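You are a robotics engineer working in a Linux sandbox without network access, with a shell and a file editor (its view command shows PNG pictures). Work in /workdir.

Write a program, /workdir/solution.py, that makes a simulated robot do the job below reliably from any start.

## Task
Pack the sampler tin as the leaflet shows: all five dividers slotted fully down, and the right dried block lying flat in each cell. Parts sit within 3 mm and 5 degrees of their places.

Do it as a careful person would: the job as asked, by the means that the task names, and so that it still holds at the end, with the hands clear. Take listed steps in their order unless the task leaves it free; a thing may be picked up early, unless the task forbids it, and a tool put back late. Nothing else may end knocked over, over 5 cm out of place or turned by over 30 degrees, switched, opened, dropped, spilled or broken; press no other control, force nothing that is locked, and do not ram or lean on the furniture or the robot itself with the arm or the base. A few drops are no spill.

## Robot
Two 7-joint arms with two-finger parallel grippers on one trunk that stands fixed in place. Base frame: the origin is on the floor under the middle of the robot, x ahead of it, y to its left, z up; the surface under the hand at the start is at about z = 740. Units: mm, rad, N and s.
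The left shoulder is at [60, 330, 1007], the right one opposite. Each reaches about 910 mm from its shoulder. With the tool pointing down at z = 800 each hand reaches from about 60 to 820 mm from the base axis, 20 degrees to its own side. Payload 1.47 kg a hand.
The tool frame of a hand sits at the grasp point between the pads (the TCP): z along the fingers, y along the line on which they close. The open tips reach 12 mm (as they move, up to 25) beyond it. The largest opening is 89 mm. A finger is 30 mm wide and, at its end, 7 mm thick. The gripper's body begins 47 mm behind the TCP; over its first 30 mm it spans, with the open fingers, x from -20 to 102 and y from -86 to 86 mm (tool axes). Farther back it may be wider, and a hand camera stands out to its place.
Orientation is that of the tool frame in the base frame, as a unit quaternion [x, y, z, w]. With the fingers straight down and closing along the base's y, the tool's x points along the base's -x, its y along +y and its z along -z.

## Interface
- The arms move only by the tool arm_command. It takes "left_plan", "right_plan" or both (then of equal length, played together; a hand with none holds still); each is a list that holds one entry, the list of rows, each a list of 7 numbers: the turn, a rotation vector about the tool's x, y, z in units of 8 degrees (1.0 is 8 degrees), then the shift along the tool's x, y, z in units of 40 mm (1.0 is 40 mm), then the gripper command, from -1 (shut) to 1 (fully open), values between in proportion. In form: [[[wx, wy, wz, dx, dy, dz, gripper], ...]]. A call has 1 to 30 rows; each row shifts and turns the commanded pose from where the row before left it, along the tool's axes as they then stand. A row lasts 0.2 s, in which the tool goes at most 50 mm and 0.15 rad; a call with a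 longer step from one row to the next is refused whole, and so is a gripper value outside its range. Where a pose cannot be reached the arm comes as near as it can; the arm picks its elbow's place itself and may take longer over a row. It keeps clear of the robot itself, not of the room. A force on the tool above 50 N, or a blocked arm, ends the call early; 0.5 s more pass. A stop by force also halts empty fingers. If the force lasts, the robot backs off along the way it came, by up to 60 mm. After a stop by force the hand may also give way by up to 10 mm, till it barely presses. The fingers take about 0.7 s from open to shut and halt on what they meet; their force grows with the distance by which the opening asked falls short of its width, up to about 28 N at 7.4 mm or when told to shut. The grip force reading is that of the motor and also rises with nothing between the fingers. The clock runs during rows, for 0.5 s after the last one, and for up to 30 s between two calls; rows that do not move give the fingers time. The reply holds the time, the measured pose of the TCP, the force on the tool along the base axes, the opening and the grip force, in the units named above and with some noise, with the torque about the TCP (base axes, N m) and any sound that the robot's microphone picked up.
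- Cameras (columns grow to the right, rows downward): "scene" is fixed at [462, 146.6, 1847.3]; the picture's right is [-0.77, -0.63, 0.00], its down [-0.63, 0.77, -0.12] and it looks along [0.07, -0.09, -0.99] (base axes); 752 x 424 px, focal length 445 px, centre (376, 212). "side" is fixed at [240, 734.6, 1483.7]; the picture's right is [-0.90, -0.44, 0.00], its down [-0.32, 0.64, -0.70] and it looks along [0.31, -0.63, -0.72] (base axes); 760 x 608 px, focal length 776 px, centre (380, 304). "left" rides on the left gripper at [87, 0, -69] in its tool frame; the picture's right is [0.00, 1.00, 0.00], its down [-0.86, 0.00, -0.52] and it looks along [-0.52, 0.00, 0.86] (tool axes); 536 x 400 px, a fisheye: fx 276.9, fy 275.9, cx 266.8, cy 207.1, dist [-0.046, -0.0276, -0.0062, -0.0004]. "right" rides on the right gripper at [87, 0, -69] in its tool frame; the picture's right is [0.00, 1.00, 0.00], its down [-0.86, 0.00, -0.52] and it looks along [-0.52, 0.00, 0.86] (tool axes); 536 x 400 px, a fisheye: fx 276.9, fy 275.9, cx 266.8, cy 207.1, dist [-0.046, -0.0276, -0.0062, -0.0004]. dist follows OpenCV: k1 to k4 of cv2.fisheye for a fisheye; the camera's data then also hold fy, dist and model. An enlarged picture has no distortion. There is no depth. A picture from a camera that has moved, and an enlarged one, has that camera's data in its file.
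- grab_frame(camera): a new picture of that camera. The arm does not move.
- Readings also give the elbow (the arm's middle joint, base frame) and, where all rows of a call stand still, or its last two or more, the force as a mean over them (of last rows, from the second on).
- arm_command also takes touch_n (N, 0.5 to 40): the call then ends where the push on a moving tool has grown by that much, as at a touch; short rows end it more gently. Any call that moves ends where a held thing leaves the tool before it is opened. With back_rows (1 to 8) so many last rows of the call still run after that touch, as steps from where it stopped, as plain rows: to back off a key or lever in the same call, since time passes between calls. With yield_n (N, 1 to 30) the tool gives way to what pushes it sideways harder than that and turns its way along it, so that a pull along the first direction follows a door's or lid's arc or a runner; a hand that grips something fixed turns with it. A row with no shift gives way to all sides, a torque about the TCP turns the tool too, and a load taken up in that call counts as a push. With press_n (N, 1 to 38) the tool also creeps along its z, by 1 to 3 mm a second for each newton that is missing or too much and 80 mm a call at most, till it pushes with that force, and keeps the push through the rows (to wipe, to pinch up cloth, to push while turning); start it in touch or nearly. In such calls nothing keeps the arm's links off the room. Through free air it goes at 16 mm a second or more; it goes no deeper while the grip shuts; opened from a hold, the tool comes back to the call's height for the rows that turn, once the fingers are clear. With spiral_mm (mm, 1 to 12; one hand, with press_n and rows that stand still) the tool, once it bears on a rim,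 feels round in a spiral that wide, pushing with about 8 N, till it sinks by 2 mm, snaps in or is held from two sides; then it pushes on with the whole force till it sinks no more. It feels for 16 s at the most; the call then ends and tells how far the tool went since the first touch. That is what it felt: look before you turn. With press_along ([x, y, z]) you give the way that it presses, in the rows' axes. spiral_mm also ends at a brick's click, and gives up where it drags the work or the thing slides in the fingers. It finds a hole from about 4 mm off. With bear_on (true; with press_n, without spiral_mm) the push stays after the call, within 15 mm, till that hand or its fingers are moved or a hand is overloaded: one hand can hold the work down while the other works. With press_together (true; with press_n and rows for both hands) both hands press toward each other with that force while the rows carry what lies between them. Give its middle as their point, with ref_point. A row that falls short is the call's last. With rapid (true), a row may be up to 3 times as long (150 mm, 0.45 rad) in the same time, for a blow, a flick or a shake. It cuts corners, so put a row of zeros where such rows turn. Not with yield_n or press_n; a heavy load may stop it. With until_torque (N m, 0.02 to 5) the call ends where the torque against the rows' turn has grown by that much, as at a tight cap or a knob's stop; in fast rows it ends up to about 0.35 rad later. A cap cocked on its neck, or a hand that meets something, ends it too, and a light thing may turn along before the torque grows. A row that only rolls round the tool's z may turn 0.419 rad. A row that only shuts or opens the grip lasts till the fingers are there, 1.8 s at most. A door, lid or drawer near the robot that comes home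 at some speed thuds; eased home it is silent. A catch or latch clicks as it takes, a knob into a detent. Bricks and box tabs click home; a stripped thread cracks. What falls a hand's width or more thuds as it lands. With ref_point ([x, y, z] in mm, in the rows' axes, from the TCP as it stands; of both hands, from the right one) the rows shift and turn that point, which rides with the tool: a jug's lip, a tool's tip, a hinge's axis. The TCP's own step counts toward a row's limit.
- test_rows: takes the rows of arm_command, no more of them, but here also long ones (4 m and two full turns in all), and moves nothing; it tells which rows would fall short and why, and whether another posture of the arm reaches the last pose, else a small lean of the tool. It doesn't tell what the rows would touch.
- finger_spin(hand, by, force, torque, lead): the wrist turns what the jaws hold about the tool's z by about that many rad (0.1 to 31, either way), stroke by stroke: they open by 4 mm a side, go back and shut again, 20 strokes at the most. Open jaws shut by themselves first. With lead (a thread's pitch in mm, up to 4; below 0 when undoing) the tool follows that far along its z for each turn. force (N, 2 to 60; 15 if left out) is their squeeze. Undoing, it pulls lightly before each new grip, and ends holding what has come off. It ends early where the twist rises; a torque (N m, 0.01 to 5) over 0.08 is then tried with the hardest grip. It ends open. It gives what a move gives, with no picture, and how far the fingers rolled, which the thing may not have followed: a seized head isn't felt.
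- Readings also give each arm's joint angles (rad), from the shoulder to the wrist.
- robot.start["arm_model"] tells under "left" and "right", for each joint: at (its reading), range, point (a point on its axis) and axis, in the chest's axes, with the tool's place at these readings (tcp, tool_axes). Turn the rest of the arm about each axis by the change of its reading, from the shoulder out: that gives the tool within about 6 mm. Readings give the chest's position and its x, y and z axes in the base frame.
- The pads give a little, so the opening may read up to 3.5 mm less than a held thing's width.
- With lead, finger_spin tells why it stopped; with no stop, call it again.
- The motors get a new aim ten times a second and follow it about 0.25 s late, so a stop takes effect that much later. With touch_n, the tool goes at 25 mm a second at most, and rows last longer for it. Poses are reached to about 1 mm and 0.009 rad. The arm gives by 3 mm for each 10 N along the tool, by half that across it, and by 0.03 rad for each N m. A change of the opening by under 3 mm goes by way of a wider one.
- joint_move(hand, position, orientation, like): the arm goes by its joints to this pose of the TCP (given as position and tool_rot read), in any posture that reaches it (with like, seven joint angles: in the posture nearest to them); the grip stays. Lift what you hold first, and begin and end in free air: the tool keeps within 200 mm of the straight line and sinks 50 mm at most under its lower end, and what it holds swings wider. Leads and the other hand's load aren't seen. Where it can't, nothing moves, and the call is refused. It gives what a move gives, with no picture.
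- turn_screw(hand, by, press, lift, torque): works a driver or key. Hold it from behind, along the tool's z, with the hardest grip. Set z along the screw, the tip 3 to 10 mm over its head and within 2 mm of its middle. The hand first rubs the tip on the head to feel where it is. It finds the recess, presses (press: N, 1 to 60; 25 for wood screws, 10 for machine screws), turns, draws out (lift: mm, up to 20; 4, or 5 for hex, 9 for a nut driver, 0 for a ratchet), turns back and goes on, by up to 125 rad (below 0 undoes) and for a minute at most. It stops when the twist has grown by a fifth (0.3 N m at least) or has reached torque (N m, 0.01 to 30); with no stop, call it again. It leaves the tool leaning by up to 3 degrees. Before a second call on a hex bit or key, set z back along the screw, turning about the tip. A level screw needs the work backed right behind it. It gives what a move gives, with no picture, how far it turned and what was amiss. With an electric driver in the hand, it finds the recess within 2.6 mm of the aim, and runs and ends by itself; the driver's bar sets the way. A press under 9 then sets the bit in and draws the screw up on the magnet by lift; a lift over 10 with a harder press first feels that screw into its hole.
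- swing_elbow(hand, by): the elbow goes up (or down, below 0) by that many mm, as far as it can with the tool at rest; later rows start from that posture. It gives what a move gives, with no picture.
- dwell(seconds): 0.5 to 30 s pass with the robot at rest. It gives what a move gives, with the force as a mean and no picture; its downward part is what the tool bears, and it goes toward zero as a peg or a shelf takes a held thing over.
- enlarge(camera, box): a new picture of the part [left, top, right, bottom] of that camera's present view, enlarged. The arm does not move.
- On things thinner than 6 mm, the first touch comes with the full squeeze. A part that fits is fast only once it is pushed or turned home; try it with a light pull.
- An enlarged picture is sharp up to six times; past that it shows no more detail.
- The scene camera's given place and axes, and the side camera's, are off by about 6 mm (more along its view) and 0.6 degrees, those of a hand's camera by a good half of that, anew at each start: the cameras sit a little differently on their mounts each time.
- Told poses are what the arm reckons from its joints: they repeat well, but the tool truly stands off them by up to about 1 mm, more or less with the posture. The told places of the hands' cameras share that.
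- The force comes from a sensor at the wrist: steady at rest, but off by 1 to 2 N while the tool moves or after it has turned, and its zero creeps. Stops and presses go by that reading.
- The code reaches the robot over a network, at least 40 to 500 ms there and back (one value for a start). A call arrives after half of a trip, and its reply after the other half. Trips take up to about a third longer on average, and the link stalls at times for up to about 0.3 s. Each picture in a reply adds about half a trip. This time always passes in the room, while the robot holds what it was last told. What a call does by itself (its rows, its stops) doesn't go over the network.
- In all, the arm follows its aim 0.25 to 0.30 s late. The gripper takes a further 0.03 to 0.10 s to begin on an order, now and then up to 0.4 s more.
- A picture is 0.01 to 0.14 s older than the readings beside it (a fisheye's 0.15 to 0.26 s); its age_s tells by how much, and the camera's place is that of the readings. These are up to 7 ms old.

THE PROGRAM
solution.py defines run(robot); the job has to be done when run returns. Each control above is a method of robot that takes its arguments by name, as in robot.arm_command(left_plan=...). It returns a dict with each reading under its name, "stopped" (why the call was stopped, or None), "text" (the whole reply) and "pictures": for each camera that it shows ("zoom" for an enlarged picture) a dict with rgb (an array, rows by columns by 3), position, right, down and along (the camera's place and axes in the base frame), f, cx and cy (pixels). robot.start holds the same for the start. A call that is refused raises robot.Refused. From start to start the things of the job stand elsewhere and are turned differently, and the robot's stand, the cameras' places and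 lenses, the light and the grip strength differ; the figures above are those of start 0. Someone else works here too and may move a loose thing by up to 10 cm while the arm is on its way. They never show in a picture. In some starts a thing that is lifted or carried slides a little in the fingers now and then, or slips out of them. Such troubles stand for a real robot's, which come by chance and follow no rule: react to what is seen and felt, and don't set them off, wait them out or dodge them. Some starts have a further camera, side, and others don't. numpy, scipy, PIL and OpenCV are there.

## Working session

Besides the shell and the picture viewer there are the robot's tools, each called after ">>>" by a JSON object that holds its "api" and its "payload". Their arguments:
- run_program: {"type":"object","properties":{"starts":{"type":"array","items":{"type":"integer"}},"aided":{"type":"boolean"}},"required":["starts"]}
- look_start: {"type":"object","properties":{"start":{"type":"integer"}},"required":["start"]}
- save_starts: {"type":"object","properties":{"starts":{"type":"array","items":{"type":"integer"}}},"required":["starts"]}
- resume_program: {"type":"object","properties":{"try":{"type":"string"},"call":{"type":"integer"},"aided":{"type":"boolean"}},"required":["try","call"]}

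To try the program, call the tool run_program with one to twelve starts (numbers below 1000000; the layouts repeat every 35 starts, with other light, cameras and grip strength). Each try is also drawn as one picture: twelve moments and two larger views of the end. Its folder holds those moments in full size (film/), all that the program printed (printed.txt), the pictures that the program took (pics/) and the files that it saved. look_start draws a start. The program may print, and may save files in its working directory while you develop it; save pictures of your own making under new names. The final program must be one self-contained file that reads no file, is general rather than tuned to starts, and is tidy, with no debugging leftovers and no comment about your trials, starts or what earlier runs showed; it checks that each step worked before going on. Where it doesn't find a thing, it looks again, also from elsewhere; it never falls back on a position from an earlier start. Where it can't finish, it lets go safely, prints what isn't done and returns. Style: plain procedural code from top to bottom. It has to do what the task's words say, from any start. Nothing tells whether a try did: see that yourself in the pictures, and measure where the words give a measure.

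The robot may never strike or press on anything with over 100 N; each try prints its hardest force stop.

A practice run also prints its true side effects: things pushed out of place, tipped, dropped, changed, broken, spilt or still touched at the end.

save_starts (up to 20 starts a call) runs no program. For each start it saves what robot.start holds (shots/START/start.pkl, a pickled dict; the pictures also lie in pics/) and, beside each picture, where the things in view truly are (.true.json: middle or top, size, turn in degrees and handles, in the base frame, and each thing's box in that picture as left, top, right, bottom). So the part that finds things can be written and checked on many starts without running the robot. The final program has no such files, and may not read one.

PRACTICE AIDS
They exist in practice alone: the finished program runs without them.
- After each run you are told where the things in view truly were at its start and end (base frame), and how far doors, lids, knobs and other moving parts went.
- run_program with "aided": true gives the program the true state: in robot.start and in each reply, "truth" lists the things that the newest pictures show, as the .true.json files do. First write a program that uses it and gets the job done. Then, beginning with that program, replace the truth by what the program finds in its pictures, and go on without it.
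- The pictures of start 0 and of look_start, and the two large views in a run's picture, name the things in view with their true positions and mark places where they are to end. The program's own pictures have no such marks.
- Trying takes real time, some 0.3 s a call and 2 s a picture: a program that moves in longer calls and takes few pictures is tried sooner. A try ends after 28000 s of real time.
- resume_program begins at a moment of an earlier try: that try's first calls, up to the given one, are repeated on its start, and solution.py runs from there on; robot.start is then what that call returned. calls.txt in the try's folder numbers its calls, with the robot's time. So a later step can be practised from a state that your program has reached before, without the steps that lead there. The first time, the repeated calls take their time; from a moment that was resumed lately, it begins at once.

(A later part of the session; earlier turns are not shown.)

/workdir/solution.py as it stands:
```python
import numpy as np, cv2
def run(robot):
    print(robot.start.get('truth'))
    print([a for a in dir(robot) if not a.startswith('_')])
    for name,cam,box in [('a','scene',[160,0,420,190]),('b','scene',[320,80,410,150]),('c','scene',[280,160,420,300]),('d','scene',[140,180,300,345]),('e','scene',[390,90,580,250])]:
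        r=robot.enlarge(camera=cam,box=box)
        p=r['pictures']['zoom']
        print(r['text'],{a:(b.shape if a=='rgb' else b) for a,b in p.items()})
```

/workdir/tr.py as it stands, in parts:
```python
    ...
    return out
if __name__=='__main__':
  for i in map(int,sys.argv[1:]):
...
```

>>> {"api": "run_program", "payload": {"starts": [1], "aided": true}}

```text
start 1: the program ran to its end; ended at 0 s after 5 calls; force stops 0; side effects: none; picture: runs/002_start1/film.png
truly, at the start (base frame, mm): sampler tin middle [657.0, 58.0, 758.0], turned 179.0 degrees; long divider middle [596.0, 336.0, 758.0], turned -85.0 degrees; long divider middle [641.0, 340.0, 758.0], turned -85.0 degrees; short divider middle [686.0, 344.0, 758.0], turned -85.0 degrees; short divider middle [731.0, 348.0, 758.0], turned -85.0 degrees; short divider middle [775.0, 352.0, 758.0], turned -85.0 degrees; dried beef block middle [612.0, -117.0, 771.0], turned -88.0 degrees; dried beef block middle [612.0, -189.0, 771.0], turned -89.0 degrees; dried beef block middle [612.0, -261.0, 771.0], turned -93.0 degrees; dried beef block middle [628.0, -383.0, 763.0], turned 93.0 degrees; dried strawberry block middle [686.0, -117.0, 771.0], turned -91.0 degrees; dried strawberry block middle [686.0, -189.0, 771.0], turned -90.0 degrees; dried corn block middle [686.0, -261.0, 771.0], turned -86.0 degrees; dried corn block middle [686.0, -333.0, 771.0], turned -93.0 degrees; dried corn block middle [760.0, -117.0, 771.0], turned -93.0 degrees; dried corn block middle [760.0, -189.0, 771.0], turned -93.0 degrees
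truly, at the end (base frame, mm): sampler tin middle [657.0, 58.0, 758.0], turned 179.0 degrees; long divider middle [596.0, 336.0, 758.0], turned -85.0 degrees; long divider middle [641.0, 340.0, 758.0], turned -85.0 degrees; short divider middle [686.0, 344.0, 758.0], turned -85.0 degrees; short divider middle [731.0, 348.0, 758.0], turned -85.0 degrees; short divider middle [775.0, 352.0, 758.0], turned -85.0 degrees; dried beef block middle [612.0, -117.0, 771.0], turned -88.0 degrees; dried beef block middle [612.0, -189.0, 771.0], turned -89.0 degrees; dried beef block middle [612.0, -261.0, 771.0], turned -93.0 degrees; dried beef block middle [628.0, -383.0, 763.0], turned 93.0 degrees; dried strawberry block middle [686.0, -117.0, 771.0], turned -91.0 degrees; dried strawberry block middle [686.0, -189.0, 771.0], turned -90.0 degrees; dried corn block middle [686.0, -261.0, 771.0], turned -86.0 degrees; dried corn block middle [686.0, -333.0, 771.0], turned -93.0 degrees; dried corn block middle [760.0, -117.0, 771.0], turned -93.0 degrees; dried corn block middle [760.0, -189.0, 771.0], turned -93.0 degrees
0, 42.0, 32.0], 'yaw': 93.0, 'tilt': 32, 'foot_top_z': [739.0, 788.0]}, {'name': 'dried strawberry block', 'centre': [686.0, -117.0, 771.0], 'size': [42.0, 42.0, 32.0], 'yaw': -91.0, 'tilt': 0, 'foot_top_z': [755.0, 787.0]}, {'name': 'dried strawberry block', 'centre': [686.0, -189.0, 771.0], 'size': [42.0, 42.0, 32.0], 'yaw': -90.0, 'tilt': 0, 'foot_top_z': [755.0, 787.0]}, {'name': 'dried corn block', 'centre': [686.0, -261.0, 771.0], 'size': [42.0, 42.0, 32.0], 'yaw': -86.0, 'tilt': 0, 'foot_top_z': [755.0, 787.0]}, {'name': 'dried corn block', 'centre': [686.0, -333.0, 771.0], 'size': [42.0, 42.0, 32.0], 'yaw': -93.0, 'tilt': 0, 'foot_top_z': [755.0, 787.0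]}, {'name': 'dried corn block', 'centre': [760.0, -117.0, 771.0], 'size': [42.0, 42.0, 32.0], 'yaw': -93.0, 'tilt': 0, 'foot_top_z': [755.0, 787.0]}, {'name': 'dried corn block', 'centre': [760.0, -189.0, 771.0], 'size': [42.0, 42.0, 32.0], 'yaw': -93.0, 'tilt': 0, 'foot_top_z': [755.0, 787.0]}]
['Refused', 'start']
2.23 times; it has an f, cx and cy of its own {'position': array([ 291.5,  137. , 1905.5]), 'right': array([-0.3409, -0.9401,  0.    ]), 'down': array([-0.8877,  0.3219, -0.3293]), 'along': array([ 0.3095, -0.1122, -0.9442]), 'f': 1299.8, 'cx': 567.9, 'cy': 473.1, 'age_s': 0.119, 'rgb': (424, 752, 3)}
6.06 times; it has an f, cx and cy of its own {'position': array([ 291.5,  137. , 1905.5]), 'right': array([-0.3409, -0.9401,  0.    ]), 'down': array([-0.8877,  0.3219, -0.3293]), 'along': array([ 0.3095, -0.1122, -0.9442]), 'f': 3528.1, 'cx': 442.6, 'cy': 799.5, 'age_s': 0.142, 'rgb': (424, 752, 3)}
3.03 times; it has an f, cx and cy of its own {'position': array([ 291.5,  137. , 1905.5]), 'right': array([-0.3409, -0.9401,  0.    ]), 'down': array([-0.8877,  0.3219, -0.3293]), 'along': array([ 0.3095, -0.1122, -0.9442]), 'f': 1764.0, 'cx': 454.7, 'cy': 157.5, 'age_s': 0.122, 'rgb': (424, 752, 3)}
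2.57 times; it has an f, cx and cy of its own {'position': array([ 291.5,  137. , 1905.5]), 'right': array([-0.3409, -0.9401,  0.    ]), 'down': array([-0.8877,  0.3219, -0.3293]), 'along': array([ 0.3095, -0.1122, -0.9442]), 'f': 1496.8, 'cx': 776.9, 'cy': 82.2, 'age_s': 0.135, 'rgb': (424, 752, 3)}
2.65 times; it has an f, cx and cy of its own {'position': array([ 291.5,  137. , 1905.5]), 'right': array([-0.3409, -0.9401,  0.    ]), 'down': array([-0.8877,  0.3219, -0.3293]), 'along': array([ 0.3095, -0.1122, -0.9442]), 'f': 1543.5, 'cx': 87.1, 'cy': 323.3, 'age_s': 0.125, 'rgb': (424, 752, 3)}
```

```bash
cd /workdir; ls -R runs/002_start1; cat runs/002_start1/calls.txt; python3 -c "
import cv2,numpy as np,glob
f=sorted(glob.glob('runs/002_start1/pics/*zoom*.png'))
im=[cv2.imread(x) for x in f]
im.append(np.zeros_like(im[0]))
cv2.imwrite('v/a.png',np.vstack([np.hstack(im[j:j+2]) for j in (0,2,4)]))
"
```

```text
runs/002_start1:
calls.txt
film
film.png
pics
printed.txt
solution.py

runs/002_start1/film:
00_0s.png
01_0s.png
02_0s.png
03_0s.png
04_0s.png
05_0s.png
06_0s.png
07_0s.png
08_0s.png
09_0s.png
10_0s.png
11_0s.png

runs/002_start1/pics:
000_left.json
000_left.png
000_right.json
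000_right.png
000_scene.json
000_scene.png
000_side.json
000_side.png
001_zoom.json
001_zoom.png
002_zoom.json
002_zoom.png
003_zoom.json
003_zoom.png
004_zoom.json
004_zoom.png
005_zoom.json
005_zoom.png
1 0.1 s enlarge
2 0.2 s enlarge
3 0.2 s enlarge
4 0.3 s enlarge
5 0.4 s enlarge
```

View /workdir/v/a.png

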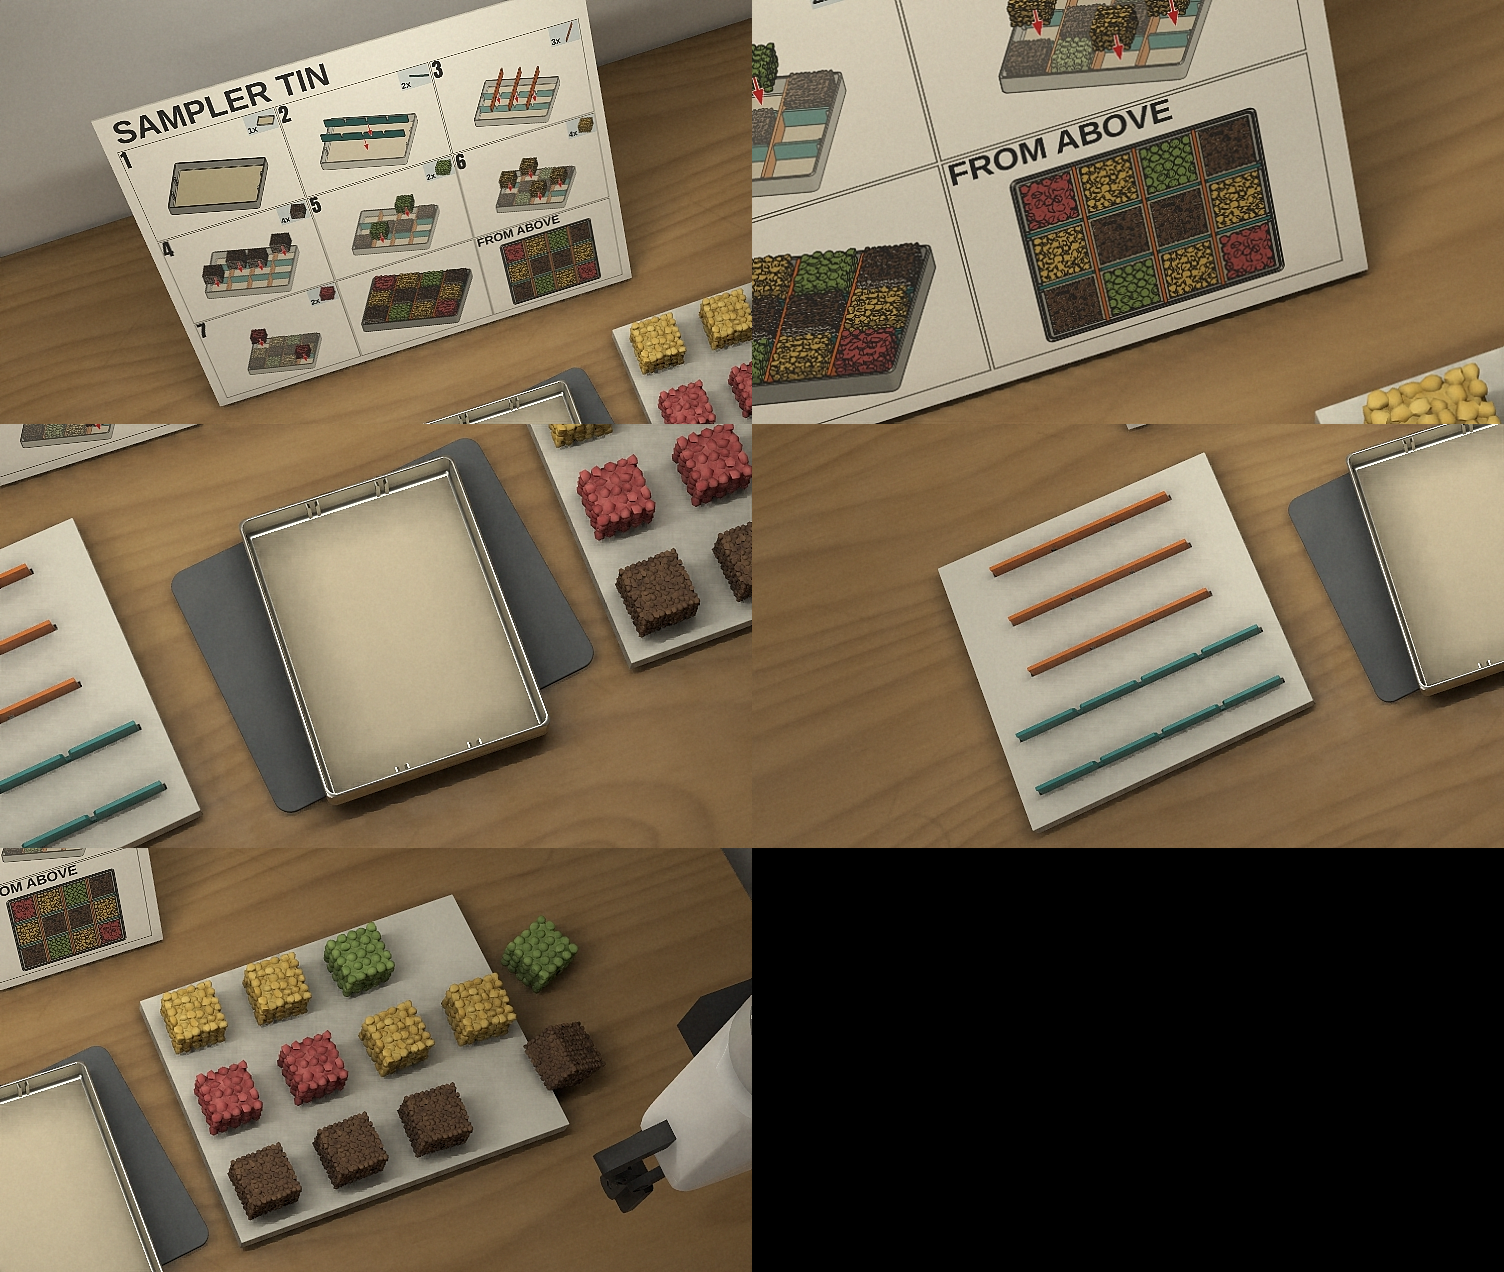

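```bash
cd /workdir; cat > lib0.py <<'E'
import numpy as np, cv2, pickle, time
from scipy.spatial.transform import Rotation as Rot
np.set_printoptions(precision=2, suppress=True, linewidth=200)
S={}
def down(yaw):
    return Rot.from_euler('z',yaw,degrees=True).as_matrix()@np.diag([-1.,1,-1])
def pose(h):
    r=S['r']; return np.array(r[h+'_position']), Rot.from_quat(r[h+'_tool_rot']).as_matrix()
def rows_to(p0,R0,p1,R1,g,step=45,turn=0.14):
    w=Rot.from_matrix(R0.T@R1).as_rotvec()
    n=int(max(1,np.ceil(np.linalg.norm(p1-p0)/step),np.ceil(np.linalg.norm(w)/turn)))
    rows=[];R=R0
    for i in range(n):
        rows.append([*(np.degrees(w/n)/8),*(R.T@(p1-p0)/n/40),g]); R=R@Rot.from_rotvec(w/n).as_matrix()
    return [[float(x) for x in r] for r in rows]
def move(robot,h,p,R,g=1,still=0,step=45,**k):
    p=np.array(p,float);p0,R0=pose(h)
    rows=rows_to(p0,R0,p,R,g,step)+[[0,0,0,0,0,0,g]]*still
    t=time.time()
    r=robot.arm_command(**{h+'_plan':[rows]},**k);S['r']=r
    p1,R1=pose(h)
    print('move',h,p,'err',p1-p,np.degrees(Rot.from_matrix(R1@R.T).as_rotvec()),'F',r[h+'_contact_force'],r[h+'_moment'],'gap',r[h+'_finger_gap'],r[h+'_finger_force'],r['stopped'],'t',r['t'],list(r['pictures']),round(time.time()-t,1))
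    return r
def project(c,P):
    d=np.atleast_2d(P)-c['position'];x,y,z=d@c['right'],d@c['down'],d@c['along']
    if 'dist' in c:
        r=np.hypot(x,y);th=np.arctan2(r,z);k=c['dist']
        td=th*(1+k[0]*th**2+k[1]*th**4+k[2]*th**6+k[3]*th**8)
        return np.c_[c['cx']+c['f']*td*x/r,c['cy']+c['fy']*td*y/r]
    return np.c_[c['cx']+c['f']*x/z,c['cy']+c['f']*y/z]
def zoom(robot,cam,c,P,times):
    u,v=project(c,np.array(P,float))[0];H,W=c['rgb'].shape[:2]
    r=robot.enlarge(camera=cam,box=[u-W/2/times,v-H/2/times,u+W/2/times,v+H/2/times])
    p=r['pictures']['zoom'];print(r['text'],{a:(b.shape if a=='rgb' else np.array(b).tolist()) for a,b in p.items()})
    return p
E
cat lib0.py > solution.py; cat >> solution.py <<'E'
def run(robot):
    S['r']=robot.start
    r=move(robot,'left',[720,83,830],down(0))
    print(r['text']); print(r.keys())
    for i in range(3): move(robot,'left',[720,83,830],down(0))
    for i in range(3):
        r=robot.arm_command(left_plan=[[[0,0,0,0,0,0,1]]]); print(r['left_position'],r['left_tool_rot'])
    r=robot.grab_frame(camera='left');c=r['pictures']['left'];print(r['text'],r.keys())
    zoom(robot,'left',c,[757,81,760],6)
    zoom(robot,'left',c,[757,131,760],5)
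    zoom(robot,'left',c,[700,58,760],1.01)
    move(robot,'left',[600,336,830],down(5),g=-1,still=2)
    c=robot.grab_frame(camera='left')['pictures']['left']
    zoom(robot,'left',c,[596,336,760],5)
    zoom(robot,'left',c,[587,435,760],5)
    zoom(robot,'left',c,[680,418,760],5)
    move(robot,'left',[500,100,900],down(0),g=-1,still=2)
    move(robot,'right',[500,-100,900],down(90)@Rot.from_euler('y',-45,degrees=True).as_matrix(),g=1,still=2)
    c=robot.grab_frame(camera='right')['pictures']['right']
    zoom(robot,'right',c,[500,100,920],2)
    move(robot,'left',[500,100,900],down(-90),g=-1,still=2)
    zoom(robot,'right',c,[500,100,920],3)
    for g in (-.5,0,.3,1):
        move(robot,'left',[500,100,900],down(-90),g=g,still=3)
        zoom(robot,'right',c,[500,100,920],3)
E
```

```text
(no output)
```

>>> {"api": "run_program", "payload": {"starts": [1], "aided": true}}

```text
start 1: the program crashed; ended at 11 s after 11 calls; force stops 0; side effects: none; picture: runs/003_start1/film.png
truly, at the start (base frame, mm): sampler tin middle [657.0, 58.0, 758.0], turned 179.0 degrees; long divider middle [596.0, 336.0, 758.0], turned -85.0 degrees; long divider middle [641.0, 340.0, 758.0], turned -85.0 degrees; short divider middle [686.0, 344.0, 758.0], turned -85.0 degrees; short divider middle [731.0, 348.0, 758.0], turned -85.0 degrees; short divider middle [775.0, 352.0, 758.0], turned -85.0 degrees; dried beef block middle [612.0, -117.0, 771.0], turned -88.0 degrees; dried beef block middle [612.0, -189.0, 771.0], turned -89.0 degrees; dried beef block middle [612.0, -261.0, 771.0], turned -93.0 degrees; dried beef block middle [628.0, -383.0, 763.0], turned 93.0 degrees; dried strawberry block middle [686.0, -117.0, 771.0], turned -91.0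 degrees; dried strawberry block middle [686.0, -189.0, 771.0], turned -90.0 degrees; dried corn block middle [686.0, -261.0, 771.0], turned -86.0 degrees; dried corn block middle [686.0, -333.0, 771.0], turned -93.0 degrees; dried corn block middle [760.0, -117.0, 771.0], turned -93.0 degrees; dried corn block middle [760.0, -189.0, 771.0], turned -93.0 degrees
truly, at the end (base frame, mm): sampler tin middle [657.0, 58.0, 758.0], turned 179.0 degrees; long divider middle [596.0, 336.0, 758.0], turned -85.0 degrees; long divider middle [641.0, 340.0, 758.0], turned -85.0 degrees; short divider middle [686.0, 344.0, 758.0], turned -85.0 degrees; short divider middle [731.0, 348.0, 758.0], turned -85.0 degrees; short divider middle [775.0, 352.0, 758.0], turned -85.0 degrees; dried beef block middle [612.0, -117.0, 771.0], turned -88.0 degrees; dried beef block middle [612.0, -189.0, 771.0], turned -89.0 degrees; dried beef block middle [612.0, -261.0, 771.0], turned -93.0 degrees; dried beef block middle [628.0, -383.0, 763.0], turned 93.0 degrees; dried strawberry block middle [686.0, -117.0, 771.0], turned -91.0 degrees; dried strawberry block middle [686.0, -189.0, 771.0], turned -90.0 degrees; dried corn block middle [686.0, -261.0, 771.0], turned -86.0 degrees; dried corn block middle [686.0, -333.0, 771.0], turned -93.0 degrees; dried corn block middle [760.0, -117.0, 771.0], turned -93.0 degrees; dried corn block middle [760.0, -189.0, 771.0], turned -93.0 degrees
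.109, 0.0]
chest position: [-0.1, 0.1, 1007.0]
chest axes: [[1.0, 0.0, 0.0], [0.0, 1.0, 0.0], [0.0, 0.0, 1.0]]
dict_keys(['stopped', 'text', 't', 'left_position', 'left_tool_rot', 'left_contact_force', 'left_moment', 'left_finger_gap', 'left_finger_force', 'left_joint angles', 'left_elbow', 'left hand out of reach, approached as far as the arm can', 'right_position', 'right_tool_rot', 'right_contact_force', 'right_moment', 'right_finger_gap', 'right_finger_force', 'right_joint angles', 'right_elbow', "left joints allow a turn about the tool's z of", 'chest position', 'chest axes', 'truth', 'pictures'])
move left [720.  83. 830.] err [-8.6 15.9  5. ] [ 0.   -0.11 -0.23] F [0.5, -0.1, -0.1] [0.02, 0.06, 0.01] gap 88.9 0.0 None t 6.3 [] 0.5
move left [720.  83. 830.] err [-8.2 15.   4.6] [ 0.   -0.11 -0.23] F [0.2, 0.3, 0.2] [-0.05, 0.03, 0.0] gap 88.9 0.0 None t 7.1 [] 0.5
move left [720.  83. 830.] err [-8.3 15.   4.7] [ 0.   -0.11 -0.23] F [0.1, 0.2, 0.1] [-0.03, 0.01, 0.0] gap 88.9 0.1 None t 7.9 [] 0.3
[711.7, 98.0, 834.7] [0.002, 1.0, 0.0, 0.001]
[711.7, 98.0, 834.7] [0.002, 1.0, 0.0, 0.001]
[711.7, 98.0, 834.7] [0.002, 1.0, 0.0, 0.001]
taken dict_keys(['stopped', 'text', 'taken', 'truth', 'pictures'])
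5.65 times; it has an f, cx and cy of its own {'position': [625.3, 98.7, 903.6], 'right': [0.0052, 1.0, -0.0004], 'down': [0.8551, -0.0042, 0.5183], 'along': [0.5183, -0.0031, -0.8551], 'f': 1565.0, 'cx': 415.3, 'cy': -56.8, 'age_s': 0.182, 'rgb': (536, 536, 3)}
4.52 times; it has an f, cx and cy of its own {'position': [625.3, 98.7, 903.6], 'right': [0.0052, 1.0, -0.0004], 'down': [0.8551, -0.0042, 0.5183], 'along': [0.5183, -0.0031, -0.8551], 'f': 1252.8, 'cx': 32.4, 'cy': 1.1, 'age_s': 0.172, 'rgb': (536, 536, 3)}
Traceback (most recent call last):
  File "solution.py", line 46, in run
    zoom(robot,'left',c,[700,58,760],1.01)
    ~~~~^^^^^^^^^^^^^^^^^^^^^^^^^^^^^^^^^^
  File "solution.py", line 33, in zoom
    r=robot.enlarge(camera=cam,box=[u-W/2/times,v-H/2/times,u+W/2/times,v+H/2/times])
Refused: -65.83919875443593 is not a number from 0 to 536
```

```bash
cd /workdir; head -30 runs/003_start1/printed.txt | cut -c1-300; python3 -c "
import pickle
for i in (1,3):
  s=pickle.load(open(f'shots/{i}/start.pkl','rb'));print(s['arm_model'])"
```

```text
move left [720.  83. 830.] err [-8.2 18.2  5.8] [ 0.   -0.11 -0.23] F [0.1, 0.1, 0.0] [-0.01, 0.02, 0.01] gap 88.9 0.1 None t 4.7 [] 1.9
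t: 4.7
left_position: [711.8, 101.2, 835.8]
left_tool_rot: [0.002, 1.0, 0.0, 0.001]
left_contact_force: [0.1, 0.1, 0.0]
left_moment: [-0.01, 0.02, 0.01]
left_finger_gap: 88.9
left_finger_force: 0.1
left_joint angles: [0.852, 1.487, -1.674, 0.929, 1.566, 1.702, 3.058]
left_elbow: [291.1, 145.1, 1037.0]
left hand out of reach, approached as far as the arm can: row 15 (row 15: joint 7 at its end (1 is at the shoulder); short by 19.0 mm and 0.0 rad)
right_position: [460.8, -299.7, 1042.0]
right_tool_rot: [-0.001, 1.0, 0.0, 0.0]
right_contact_force: [0.0, 0.0, 0.0]
right_moment: [0.0, -0.01, 0.0]
right_finger_gap: 88.9
right_finger_force: 0.1
right_joint angles: [1.138, -0.449, -0.878, 2.082, -0.347, 1.372, -2.759]
right_elbow: [56.0, -434.9, 1286.1]
left joints allow a turn about the tool's z of: [6.109, 0.0]
chest position: [-0.1, 0.1, 1007.0]
chest axes: [[1.0, 0.0, 0.0], [0.0, 1.0, 0.0], [0.0, 0.0, 1.0]]
dict_keys(['stopped', 'text', 't', 'left_position', 'left_tool_rot', 'left_contact_force', 'left_moment', 'left_finger_gap', 'left_finger_force', 'left_joint angles', 'left_elbow', 'left hand out of reach, approached as far as the arm can', 'right_position', 'right_tool_rot', 'right_contact_force', 
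move left [720.  83. 830.] err [-8.6 15.9  5. ] [ 0.   -0.11 -0.23] F [0.5, -0.1, -0.1] [0.02, 0.06, 0.01] gap 88.9 0.0 None t 6.3 [] 0.5
move left [720.  83. 830.] err [-8.2 15.   4.6] [ 0.   -0.11 -0.23] F [0.2, 0.3, 0.2] [-0.05, 0.03, 0.0] gap 88.9 0.0 None t 7.1 [] 0.5
move left [720.  83. 830.] err [-8.3 15.   4.7] [ 0.   -0.11 -0.23] F [0.1, 0.2, 0.1] [-0.03, 0.01, 0.0] gap 88.9 0.1 None t 7.9 [] 0.3
[711.7, 98.0, 834.7] [0.002, 1.0, 0.0, 0.001]
[711.7, 98.0, 834.7] [0.002, 1.0, 0.0, 0.001]
[711.7, 98.0, 834.7] [0.002, 1.0, 0.0, 0.001]
taken dict_keys(['stopped', 'text', 'taken', 'truth', 'pictures'])
{'left': {'at': [-0.62308, 0.13212, -0.05271, 1.76034, 0.0075, 1.24843, 2.4644], 'range': [[-3.05433, 3.05433], [-2.02458, 2.05949], [-3.05433, 3.05433], [-0.05236, 3.15905], [-3.05433, 3.05433], [-1.65806, 3.10669], [-3.05433, 3.05433]], 'point': [[60.0, 330.0, 0.0], [60.0, 330.0, 0.0], [91.3, 352.5, 290.4], [131.9, 385.1, 283.5], [404.5, 603.8, 248.9], [404.5, 603.8, 248.9], [463.8, 651.5, 151.9]], 'axis': [[0.0, 0.0, -1.0], [-0.5836, 0.812, 0.0], [-0.107, -0.0769, -0.9913], [-0.6252, 0.7804, 0.0069], [-0.7391, -0.5949, 0.3159], [-0.6271, 0.7789, -0.0002], [-0.0008, -0.0004, 1.0]], 'slides': [False, False, False, False, False, False, False], 'tcp': [463.9, 651.5, 2.1], 'tool_axes': [[-1.0, -0.0006, -0.0008], [-0.0006, 1.0, 0.0004], [0.0008, 0.0004, -1.0]]}, 'right': {'at': [1.1383, -0.4482, -0.87755, 2.08131, -0.34732, 1.37148, -2.75797], 'range': [[-3.05433, 3.05433], [-2.02458, 2.05949], [-3.05433, 3.05433], [-0.05236, 3.15905], [-3.05433, 3.05433], [-1.65806, 3.10669], [-3.05433, 3.05433]], 'point': [[60.0, -330.0, 0.0], [60.0, -330.0, 0.0], [6.8, -445.3, 264.1], [56.1, -434.7, 278.6], [390.6, -328.0, 282.0], [390.6, -328.0, 282.0], [461.1, -299.5, 184.9]], 'axis':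 [[0.0, 0.0, 1.0], [-0.9079, 0.4191, 0.0], [-0.1816, -0.3934, 0.9012], [-0.2897, 0.8972, 0.3333], [0.9087, 0.3672, -0.1987], [-0.3748, 0.9271, -0.0003], [-0.0005, -0.0006, -1.0]], 'slides': [False, False, False, False, False, False, False], 'tcp': [461.0, -299.6, 35.1], 'tool_axes': [[-1.0, -0.0005, 0.0005], [-0.0005, 1.0, -0.0006], [-0.0005, -0.0006, -1.0]]}}
{'left': {'at': [0.71035, -0.13073, -0.20316, 2.03872, -0.0295, 1.23377, -2.62428], 'range': [[-3.05433, 3.05433], [-2.02458, 2.05949], [-3.05433, 3.05433], [-0.05236, 3.15905], [-3.05433, 3.05433], [-1.65806, 3.10669], [-3.05433, 3.05433]], 'point': [[60.0, 330.0, 0.0], [60.0, 330.0, 0.0], [31.0, 354.9, 290.5], [76.6, 329.7, 297.2], [380.6, 158.9, 256.1], [380.6, 158.9, 256.1], [446.5, 121.5, 158.9]], 'axis': [[0.0, 0.0, -1.0], [0.6521, 0.7582, 0.0], [0.0989, -0.0851, -0.9915], [0.4869, 0.873, -0.0263], [-0.8191, 0.4669, 0.3332], [0.4956, 0.8685, 0.0014], [0.0017, -0.0026, 1.0]], 'slides': [False, False, False, False, False, False, False], 'tcp': [446.2, 121.9, 9.1], 'tool_axes': [[-1.0, 0.0012, 0.0017], [0.0012, 1.0, 0.0026], [-0.0017, 0.0026, -1.0]]}, 'right': {'at': [-0.75992, -0.62518, -0.04154, 2.25165, -0.02321, 1.51407, 2.34974], 'range': [[-3.05433, 3.05433], [-2.02458, 2.05949], [-3.05433, 3.05433], [-0.05236, 3.15905], [-3.05433, 3.05433], [-1.65806, 3.10669], [-3.05433, 3.05433]], 'point': [[60.0, -330.0, 0.0], [60.0, -330.0, 0.0], [-64.3, -211.9, 237.6], [-35.0, -242.8, 268.3], [206.9, -490.6, 326.4], [206.9, -490.6, 326.4], [260.4, -544.7, 229.5]], 'axis': [[0.0, 0.0, 1.0], [0.6888, 0.7249, 0.0], [-0.4243, 0.4031, 0.8108], [0.7126, 0.7012, 0.0243], [0.7012, -0.7107, -0.0561], [0.7119, 0.7023, 0.001], [0.0012, 0.0003, -1.0]], 'slides': [False, False, False, False, False, False, False], 'tcp': [260.6, -544.6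, 79.7], 'tool_axes': [[-1.0, 0.0003, -0.0012], [0.0003, 1.0, 0.0003], [0.0012, 0.0003, -1.0]]}}
```

```bash
cd /workdir; cat > lib0.py <<'E'
import numpy as np, cv2, pickle, time
from scipy.spatial.transform import Rotation as Rot
np.set_printoptions(precision=2, suppress=True, linewidth=200)
S={}
SH={'left':np.array([60,330.]),'right':np.array([60,-330.])}
def down(yaw,lean=0):
    return Rot.from_euler('z',yaw,degrees=True).as_matrix()@np.diag([-1.,1,-1])@Rot.from_euler('y',lean,degrees=True).as_matrix()
def pose(h):
    r=S['r']; return np.array(r[h+'_position']), Rot.from_quat(r[h+'_tool_rot']).as_matrix()
def split(h,p,R):
    z=R[:,2];ax=np.cross([0,0,-1],z);s=np.linalg.norm(ax)
    t=ax/max(s,1e-9)*np.arctan2(s,-z[2])
    x=Rot.from_rotvec(-t).apply(R[:,0]);yaw=np.degrees(np.arctan2(-x[1],-x[0]))
    d=p[:2]-SH[h];az=np.degrees(np.arctan2(d[1],d[0]))
    return t,az+(yaw-az)%360
def rows_to(h,p0,R0,p1,R1,g,step=45,turn=0.14):
    t0,y0=split(h,p0,R0);t1,y1=split(h,p1,R1)
    n=int(max(1,np.ceil(np.linalg.norm(p1-p0)/step),np.ceil((np.linalg.norm(t1-t0)+abs(np.radians(y1-y0)))/turn)))
    rows=[];R=R0
    for i in range(1,n+1):
        s=i/n;Rn=Rot.from_rotvec(t0+(t1-t0)*s).as_matrix()@down(y0+(y1-y0)*s)
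        rows.append([*(np.degrees(Rot.from_matrix(R.T@Rn).as_rotvec())/8),*(R.T@(p1-p0)/n/40),g]); R=Rn
    return [[float(x) for x in r] for r in rows]
def move(robot,h,p,R,g=1,still=0,step=45,**k):
    p=np.array(p,float);p0,R0=pose(h)
    rows=rows_to(h,p0,R0,p,R,g,step)+[[0,0,0,0,0,0,g]]*still
    t=time.time()
    for i in range(0,len(rows),30):
        r=robot.arm_command(**{h+'_plan':[rows[i:i+30]]},**k);S['r']=r
    p1,R1=pose(h)
    print('move',h,p,'err',p1-p,np.degrees(Rot.from_matrix(R1@R.T).as_rotvec()),'F',r[h+'_contact_force'],r[h+'_moment'],'gap',r[h+'_finger_gap'],r[h+'_finger_force'],r['stopped'],'t',r['t'],r[h+'_joint angles'],[(k,v) for k,v in r.items() if 'reach' in k or 'sound' in k])
    return r
def project(c,P):
    d=np.atleast_2d(P)-c['position'];x,y,z=d@c['right'],d@c['down'],d@c['along']
    if 'dist' in c:
        r=np.hypot(x,y)+1e-9;th=np.arctan2(r,z);k=c['dist']
        td=th*(1+k[0]*th**2+k[1]*th**4+k[2]*th**6+k[3]*th**8)
        return np.c_[c['cx']+c['f']*td*x/r,c['cy']+c['fy']*td*y/r]
    return np.c_[c['cx']+c['f']*x/z,c['cy']+c['f']*y/z]
def zoom(robot,cam,c,P,times):
    u,v=project(c,np.array(P,float))[0];H,W=c['rgb'].shape[:2]
    a=W/2/times;b=a if 'dist' in c else H/2/times
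    box=[max(0,u-a),max(0,v-b),min(W,u+a),min(H,v+b)]
    r=robot.enlarge(camera=cam,box=box)
    p=r['pictures']['zoom'];print(np.array(box),r['text'][:10],p['f'],p['cx'],p['cy'],p['rgb'].shape,p['along'])
    return p
E
cat lib0.py > solution.py; cat >> solution.py <<'E'
def run(robot):
    S['r']=robot.start
    r=move(robot,'left',[590,83,900],down(180))
    r=move(robot,'left',[590,83,810],down(180))
    for i in range(3): move(robot,'left',[590,83,810],down(180))
    for row in ([0]*6,[0]*6,[0,0,0,.3/40,0,0],[0,0,0,.3/40,0,0],[0,0,0,-.3/40,0,0],[0,0,0,0,.3/40,0],[0,0,0,0,-.3/40,0],[0,0,.2/8,0,0,0],[0,0,.2/8,0,0,0],[0,0,-.4/8,0,0,0]):
        r=robot.arm_command(left_plan=[[row+[1]]]); print(row,r['left_position'],r['left_tool_rot'],r['left_joint angles'])
    S['r']=r
    r=robot.grab_frame(camera='left');c=r['pictures']['left']
    zoom(robot,'left',c,[557,85,760],6)
    zoom(robot,'left',c,[557,130,760],5)
    zoom(robot,'left',c,[757,81,760],6)
    zoom(robot,'left',c,[580,83,760],1.3)
    move(robot,'left',[640,336,830],down(185),g=-1,still=2)
    c=robot.grab_frame(camera='left')['pictures']['left']
    zoom(robot,'left',c,[641,340,760],5)
    zoom(robot,'left',c,[632,435,760],5)
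    zoom(robot,'left',c,[680,400,760],5)
    move(robot,'left',[500,100,900],down(-90),g=-1,still=2)
    move(robot,'right',[500,-100,850],down(-90,75),g=1,still=2)
    c=robot.grab_frame(camera='right')['pictures']['right']
    zoom(robot,'right',c,[500,100,950],1.5)
    zoom(robot,'right',c,[500,100,915],5)
    move(robot,'left',[500,100,900],down(180),g=-1,still=2)
    zoom(robot,'right',c,[500,100,920],3)
    for g in (-.5,0,.3,1):
        move(robot,'left',[500,100,900],down(180),g=g,still=3)
        zoom(robot,'right',c,[500,100,920],3)
E
cat > mont.py <<'E'
import sys,cv2,numpy as np,glob
def mont(files,out,cols=3,w=None):
    im=[cv2.imread(f) if isinstance(f,str) else f for f in files]
    if w: im=[cv2.resize(i,(w,int(i.shape[0]*w/i.shape[1])),interpolation=cv2.INTER_AREA) for i in im]
    H=max(i.shape[0] for i in im);W=max(i.shape[1] for i in im)
    rows=(len(im)+cols-1)//cols;o=np.zeros((rows*H,cols*W,3),np.uint8)
    for k,i in enumerate(im):
        o[k//cols*H:k//cols*H+i.shape[0],k%cols*W:k%cols*W+i.shape[1]]=i
        if isinstance(files[k],str): cv2.putText(o,files[k].split('/')[-1][:-4],(k%cols*W+3,k//cols*H+14),0,.5,(0,255,255),1)
    cv2.imwrite(out,o)
if __name__=='__main__':
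    mont(sys.argv[3:],'v/a.png',int(sys.argv[1]),int(sys.argv[2]) or None)
E
```

```text
(no output)
```

>>> {"api": "run_program", "payload": {"starts": [1], "aided": true}}

```text
start 1: the program crashed; ended at 17 s after 19 calls; force stops 0; side effects: none; picture: runs/004_start1/film.png
truly, at the start (base frame, mm): sampler tin middle [657.0, 58.0, 758.0], turned 179.0 degrees; long divider middle [596.0, 336.0, 758.0], turned -85.0 degrees; long divider middle [641.0, 340.0, 758.0], turned -85.0 degrees; short divider middle [686.0, 344.0, 758.0], turned -85.0 degrees; short divider middle [731.0, 348.0, 758.0], turned -85.0 degrees; short divider middle [775.0, 352.0, 758.0], turned -85.0 degrees; dried beef block middle [612.0, -117.0, 771.0], turned -88.0 degrees; dried beef block middle [612.0, -189.0, 771.0], turned -89.0 degrees; dried beef block middle [612.0, -261.0, 771.0], turned -93.0 degrees; dried beef block middle [628.0, -383.0, 763.0], turned 93.0 degrees; dried strawberry block middle [686.0, -117.0, 771.0], turned -91.0 degrees; dried strawberry block middle [686.0, -189.0, 771.0], turned -90.0 degrees; dried corn block middle [686.0, -261.0, 771.0], turned -86.0 degrees; dried corn block middle [686.0, -333.0, 771.0], turned -93.0 degrees; dried corn block middle [760.0, -117.0, 771.0], turned -93.0 degrees; dried corn block middle [760.0, -189.0, 771.0], turned -93.0 degrees
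truly, at the end (base frame, mm): sampler tin middle [657.0, 58.0, 758.0], turned 179.0 degrees; long divider middle [596.0, 336.0, 758.0], turned -85.0 degrees; long divider middle [641.0, 340.0, 758.0], turned -85.0 degrees; short divider middle [686.0, 344.0, 758.0], turned -85.0 degrees; short divider middle [731.0, 348.0, 758.0], turned -85.0 degrees; short divider middle [775.0, 352.0, 758.0], turned -85.0 degrees; dried beef block middle [612.0, -117.0, 771.0], turned -88.0 degrees; dried beef block middle [612.0, -189.0, 771.0], turned -89.0 degrees; dried beef block middle [612.0, -261.0, 771.0], turned -93.0 degrees; dried beef block middle [628.0, -383.0, 763.0], turned 93.0 degrees; dried strawberry block middle [686.0, -117.0, 771.0], turned -91.0 degrees; dried strawberry block middle [686.0, -189.0, 771.0], turned -90.0 degrees; dried corn block middle [686.0, -261.0, 771.0], turned -86.0 degrees; dried corn block middle [686.0, -333.0, 771.0], turned -93.0 degrees; dried corn block middle [760.0, -117.0, 771.0], turned -93.0 degrees; dried corn block middle [760.0, -189.0, 771.0], turned -93.0 degrees
move left [590.  83. 810.] err [ 0.6  0.5 -1. ] [-0.34  0.    0.34] F [0.0, -0.1, 1.0] [0.03, -0.01, -0.01] gap 88.9 0.0 None t 8.0 [0.035, 0.623, 0.471, 1.724, -0.346, 0.876, 0.658] []
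move left [590.  83. 810.] err [-0.6  0.  -0.1] [ 0.34  0.23 -0.23] F [0.2, -0.3, 0.9] [0.05, 0.02, 0.0] gap 88.9 0.1 None t 8.8 [0.042, 0.623, 0.469, 1.716, -0.349, 0.894, 0.656] []
[0, 0, 0, 0, 0, 0] [589.5, 82.8, 810.0] [1.0, -0.002, -0.002, -0.003] [0.042, 0.623, 0.469, 1.716, -0.349, 0.894, 0.656]
[0, 0, 0, 0, 0, 0] [589.5, 82.8, 810.0] [1.0, -0.002, -0.002, -0.003] [0.042, 0.623, 0.469, 1.716, -0.349, 0.894, 0.656]
[0, 0, 0, 0.0075, 0, 0] [590.4, 82.4, 810.1] [1.0, -0.002, -0.002, -0.003] [0.044, 0.627, 0.468, 1.71, -0.351, 0.895, 0.654]
[0, 0, 0, 0.0075, 0, 0] [590.3, 82.4, 810.1] [1.0, -0.002, -0.002, -0.003] [0.044, 0.627, 0.468, 1.71, -0.351, 0.895, 0.654]
[0, 0, 0, -0.0075, 0, 0] [590.3, 82.4, 810.1] [1.0, -0.002, -0.002, -0.003] [0.044, 0.627, 0.468, 1.71, -0.351, 0.895, 0.654]
[0, 0, 0, 0, 0.0075, 0] [590.3, 82.4, 810.1] [1.0, -0.002, -0.002, -0.003] [0.044, 0.627, 0.468, 1.71, -0.351, 0.895, 0.654]
[0, 0, 0, 0, -0.0075, 0] [590.3, 82.4, 810.1] [1.0, -0.002, -0.002, -0.003] [0.044, 0.627, 0.468, 1.71, -0.351, 0.895, 0.654]
[0, 0, 0.025, 0, 0, 0] [590.3, 82.4, 810.1] [1.0, -0.002, -0.002, -0.003] [0.044, 0.627, 0.468, 1.71, -0.351, 0.895, 0.654]
[0, 0, 0.025, 0, 0, 0] [590.3, 82.4, 810.1] [1.0, -0.006, -0.002, -0.003] [0.042, 0.627, 0.469, 1.71, -0.351, 0.895, 0.648]
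[0, 0, -0.05, 0, 0, 0] [590.3, 82.4, 810.0] [1.0, -0.002, -0.003, -0.002] [0.044, 0.627, 0.468, 1.71, -0.349, 0.895, 0.654]
[218.81 230.29 308.14 319.63] 5.41 times 1498.9 288.1 -126.6 (536, 536, 3) [-0.52  0.01 -0.85]
[137.96 219.45 245.16 326.65] 4.03 times 1115.6 622.9 -47.8 (536, 536, 3) [-0.52  0.01 -0.85]
Traceback (most recent call last):
  File "solution.py", line 58, in run
    zoom(robot,'left',c,[757,81,760],6)
    ~~~~^^^^^^^^^^^^^^^^^^^^^^^^^^^^^^^
  File "solution.py", line 44, in zoom
    r=robot.enlarge(camera=cam,box=box)
Refused: -24.473267551109124 is not a number from 0 to 400
```

```bash
cd /workdir; head -5 runs/004_start1/printed.txt; cat lib0.py > solution.py; cat >> solution.py <<'E'
def run(robot):
    S['r']=robot.start
    r=move(robot,'left',[590,83,900],down(180))
    r=move(robot,'left',[590,83,810],down(180))
    cum=np.zeros(6);p0=np.array([590,83,810]);R0=down(180)
    for ax,st in ((3,.25),(4,.25),(2,.1),(1,.1)):
      for s in [1]*10+[-1]*10:
        row=np.zeros(6);row[ax]=s*st;cum+=row
        r=robot.arm_command(left_plan=[[list(row/[8,8,8,40,40,40])+[1]]]);S['r']=r;p,R=pose('left')
        print(cum,np.degrees(Rot.from_matrix(R0.T@R).as_rotvec()),R0.T@(p-p0),r['left_joint angles'])
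    r=robot.grab_frame(camera='left');c=r['pictures']['left']
    zoom(robot,'left',c,[557,85,760],6)
    zoom(robot,'left',c,[557,130,760],5)
    zoom(robot,'left',c,[580,83,760],1.3)
    move(robot,'left',[640,336,830],down(185),g=-1,still=2)
    c=robot.grab_frame(camera='left')['pictures']['left']
    zoom(robot,'left',c,[641,340,760],5)
    zoom(robot,'left',c,[632,435,760],5)
    zoom(robot,'left',c,[680,400,760],5)
    move(robot,'left',[500,100,900],down(90),g=-1,still=2)
    move(robot,'right',[500,-100,850],down(-90,75),g=1,still=2)
    c=robot.grab_frame(camera='right')['pictures']['right']
    zoom(robot,'right',c,[500,100,950],1.5)
    zoom(robot,'right',c,[500,100,915],5)
    move(robot,'left',[500,100,900],down(180),g=-1,still=2)
    zoom(robot,'right',c,[500,100,920],3)
    for g in (-.5,0,.3,1):
        move(robot,'left',[500,100,900],down(180),g=g,still=3)
        zoom(robot,'right',c,[500,100,920],3)
E
```

```text
move left [590.  83. 900.] err [-0.1 -0.1  1.3] [0.34 0.11 0.23] F [0.3, -0.1, 0.9] [0.01, 0.03, -0.01] gap 88.9 0.1 None t 5.2 [0.003, 0.499, 0.532, 1.634, -0.283, 1.089, 0.618] []
move left [590.  83. 810.] err [ 0.4 -1.2  0.1] [-0.34  0.   -0.23] F [0.2, -0.6, 0.8] [0.1, 0.03, -0.01] gap 88.9 0.1 None t 6.4 [0.035, 0.623, 0.475, 1.721, -0.346, 0.88, 0.651] []
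move left [590.  83. 810.] err [-0.7  0.5  0.3] [ 0.11 -0.23 -0.23] F [0.1, -0.5, 0.5] [0.08, 0.01, -0.01] gap 88.9 0.0 None t 7.2 [0.038, 0.616, 0.469, 1.728, -0.353, 0.878, 0.656] []
move left [590.  83. 810.] err [ 0.6  0.5 -1. ] [-0.34  0.    0.34] F [0.0, -0.1, 1.0] [0.03, -0.01, -0.01] gap 88.9 0.0 None t 8.0 [0.035, 0.623, 0.471, 1.724, -0.346, 0.876, 0.658] []
move left [590.  83. 810.] err [-0.6  0.  -0.1] [ 0.34  0.23 -0.23] F [0.2, -0.3, 0.9] [0.05, 0.02, 0.0] gap 88.9 0.1 None t 8.8 [0.042, 0.623, 0.469, 1.716, -0.349, 0.894, 0.656] []
```

>>> {"api": "run_program", "payload": {"starts": [1]}}

```text
start 1: the program ran to its end; ended at 91 s after 106 calls; force stops 0; side effects: none; picture: runs/005_start1/film.png
truly, at the start (base frame, mm): sampler tin middle [657.0, 58.0, 758.0], turned 179.0 degrees; long divider middle [596.0, 336.0, 758.0], turned -85.0 degrees; long divider middle [641.0, 340.0, 758.0], turned -85.0 degrees; short divider middle [686.0, 344.0, 758.0], turned -85.0 degrees; short divider middle [731.0, 348.0, 758.0], turned -85.0 degrees; short divider middle [775.0, 352.0, 758.0], turned -85.0 degrees; dried beef block middle [612.0, -117.0, 771.0], turned -88.0 degrees; dried beef block middle [612.0, -189.0, 771.0], turned -89.0 degrees; dried beef block middle [612.0, -261.0, 771.0], turned -93.0 degrees; dried beef block middle [628.0, -383.0, 763.0], turned 93.0 degrees; dried strawberry block middle [686.0, -117.0, 771.0], turned -91.0 degrees; dried strawberry block middle [686.0, -189.0, 771.0], turned -90.0 degrees; dried corn block middle [686.0, -261.0, 771.0], turned -86.0 degrees; dried corn block middle [686.0, -333.0, 771.0], turned -93.0 degrees; dried corn block middle [760.0, -117.0, 771.0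], turned -93.0 degrees; dried corn block middle [760.0, -189.0, 771.0], turned -93.0 degrees
truly, at the end (base frame, mm): sampler tin middle [657.0, 58.0, 758.0], turned 179.0 degrees; long divider middle [596.0, 336.0, 758.0], turned -85.0 degrees; long divider middle [641.0, 340.0, 758.0], turned -85.0 degrees; short divider middle [686.0, 344.0, 758.0], turned -85.0 degrees; short divider middle [731.0, 348.0, 758.0], turned -85.0 degrees; short divider middle [775.0, 352.0, 758.0], turned -85.0 degrees; dried beef block middle [612.0, -117.0, 771.0], turned -88.0 degrees; dried beef block middle [612.0, -189.0, 771.0], turned -89.0 degrees; dried beef block middle [612.0, -261.0, 771.0], turned -93.0 degrees; dried beef block middle [628.0, -383.0, 763.0], turned 93.0 degrees; dried strawberry block middle [686.0, -117.0, 771.0], turned -91.0 degrees; dried strawberry block middle [686.0, -189.0, 771.0], turned -90.0 degrees; dried corn block middle [686.0, -261.0, 771.0], turned -86.0 degrees; dried corn block middle [686.0, -333.0, 771.0], turned -93.0 degrees; dried corn block middle [760.0, -117.0, 771.0], turned -93.0 degrees; dried corn block middle [760.0, -189.0, 771.0], turned -93.0 degrees
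 400.  ] 0.45 times 125.0 267.8 267.8 (536, 536, 3) [-0.52 -0.   -0.86]
move left [640. 336. 830.] err [0.1 0.5 1.1] [-0.    0.11 -0.07] F [0.4, -0.3, 0.7] [0.06, 0.05, -0.01] gap 0.0 19.2 None t 72.6 [-0.358, 0.557, 0.407, 1.735, -0.269, 0.908, 0.246] []
[207.32 155.36 314.52 262.56] 4.82 times 1333.9 298.0 258.1 (536, 536, 3) [-0.52 -0.04 -0.86]
[ 65.86 156.44 173.06 263.64] 3.18 times 880.1 847.3 255.0 (536, 536, 3) [-0.52 -0.04 -0.86]
[105.39  88.28 212.59 195.48] 3.50 times 969.6 728.6 557.8 (536, 536, 3) [-0.52 -0.04 -0.86]
move left [500. 100. 900.] err [-0.8  0.1 -1.4] [ 0.16 -0.49  0.08] F [0.6, -0.1, 0.7] [0.02, 0.08, -0.01] gap 0.0 19.1 None t 76.4 [-0.379, 0.251, 0.913, 2.049, -0.253, 0.946, -0.902] []
move right [ 500. -100.  850.] err [-0.6  0.1 -0.4] [ 0.   -0.29 -0.02] F [0.7, -0.9, -1.4] [0.21, 0.05, 0.08] gap 88.9 0.0 None t 81.6 [2.108, -0.949, -1.983, 2.267, 0.827, 0.654, -2.365] []
[ 89.64   0.   446.98 173.38] 0.56 times 155.4 202.6 333.1 (536, 536, 3) [ 0.    0.69 -0.72]
[214.49   0.   321.69  82.74] 3.65 times 1011.6 261.0 1031.8 (536, 536, 3) [ 0.    0.69 -0.72]
move left [500. 100. 900.] err [ 0.9 -0.6 -0.7] [-0.11 -0.11 -0.11] F [0.4, -0.4, 1.3] [0.08, 0.05, -0.01] gap 0.0 19.5 None t 85.2 [-0.159, 0.208, 0.672, 2.042, -0.161, 0.941, 0.597] []
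[178.79   0.   357.46 113.46] 2.10 times 582.1 263.1 683.7 (536, 536, 3) [ 0.    0.69 -0.72]
move left [500. 100. 900.] err [ 0.  -0.4  0.3] [ 0.11  0.34 -0.11] F [0.7, -0.3, 0.9] [0.06, 0.1, -0.02] gap 22.1 0.0 None t 86.7 [-0.159, 0.209, 0.674, 2.035, -0.157, 0.955, 0.595] []
[178.79   0.   357.46 113.46] 2.10 times 582.1 263.1 683.7 (536, 536, 3) [ 0.    0.69 -0.72]
move left [500. 100. 900.] err [0.3 1.  0.2] [-0.11 -0.11 -0.11] F [0.4, -0.5, 0.9] [0.09, 0.04, -0.01] gap 44.7 0.1 None t 88.2 [-0.162, 0.201, 0.674, 2.046, -0.155, 0.941, 0.592] []
[178.79   0.   357.46 113.46] 2.10 times 582.1 263.1 683.7 (536, 536, 3) [ 0.    0.69 -0.72]
move left [500. 100. 900.] err [-0.2 -0.1  0.2] [-0.11 -0.11 -0.11] F [0.4, -0.3, 1.0] [0.05, 0.05, -0.01] gap 58.0 0.0 None t 89.6 [-0.161, 0.202, 0.674, 2.046, -0.155, 0.941, 0.593] []
[178.79   0.   357.46 113.46] 2.10 times 582.1 263.1 683.7 (536, 536, 3) [ 0.    0.69 -0.72]
move left [500. 100. 900.] err [-0.2 -0.1 -0.9] [-0.11 -0.11  0.46] F [0.4, -0.4, 1.0] [0.06, 0.05, -0.02] gap 88.9 0.1 None t 91.1 [-0.159, 0.202, 0.672, 2.047, -0.157, 0.939, 0.604] []
[178.79   0.   357.46 113.46] 2.10 times 582.1 263.1 683.7 (536, 536, 3) [ 0.    0.69 -0.72]
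```

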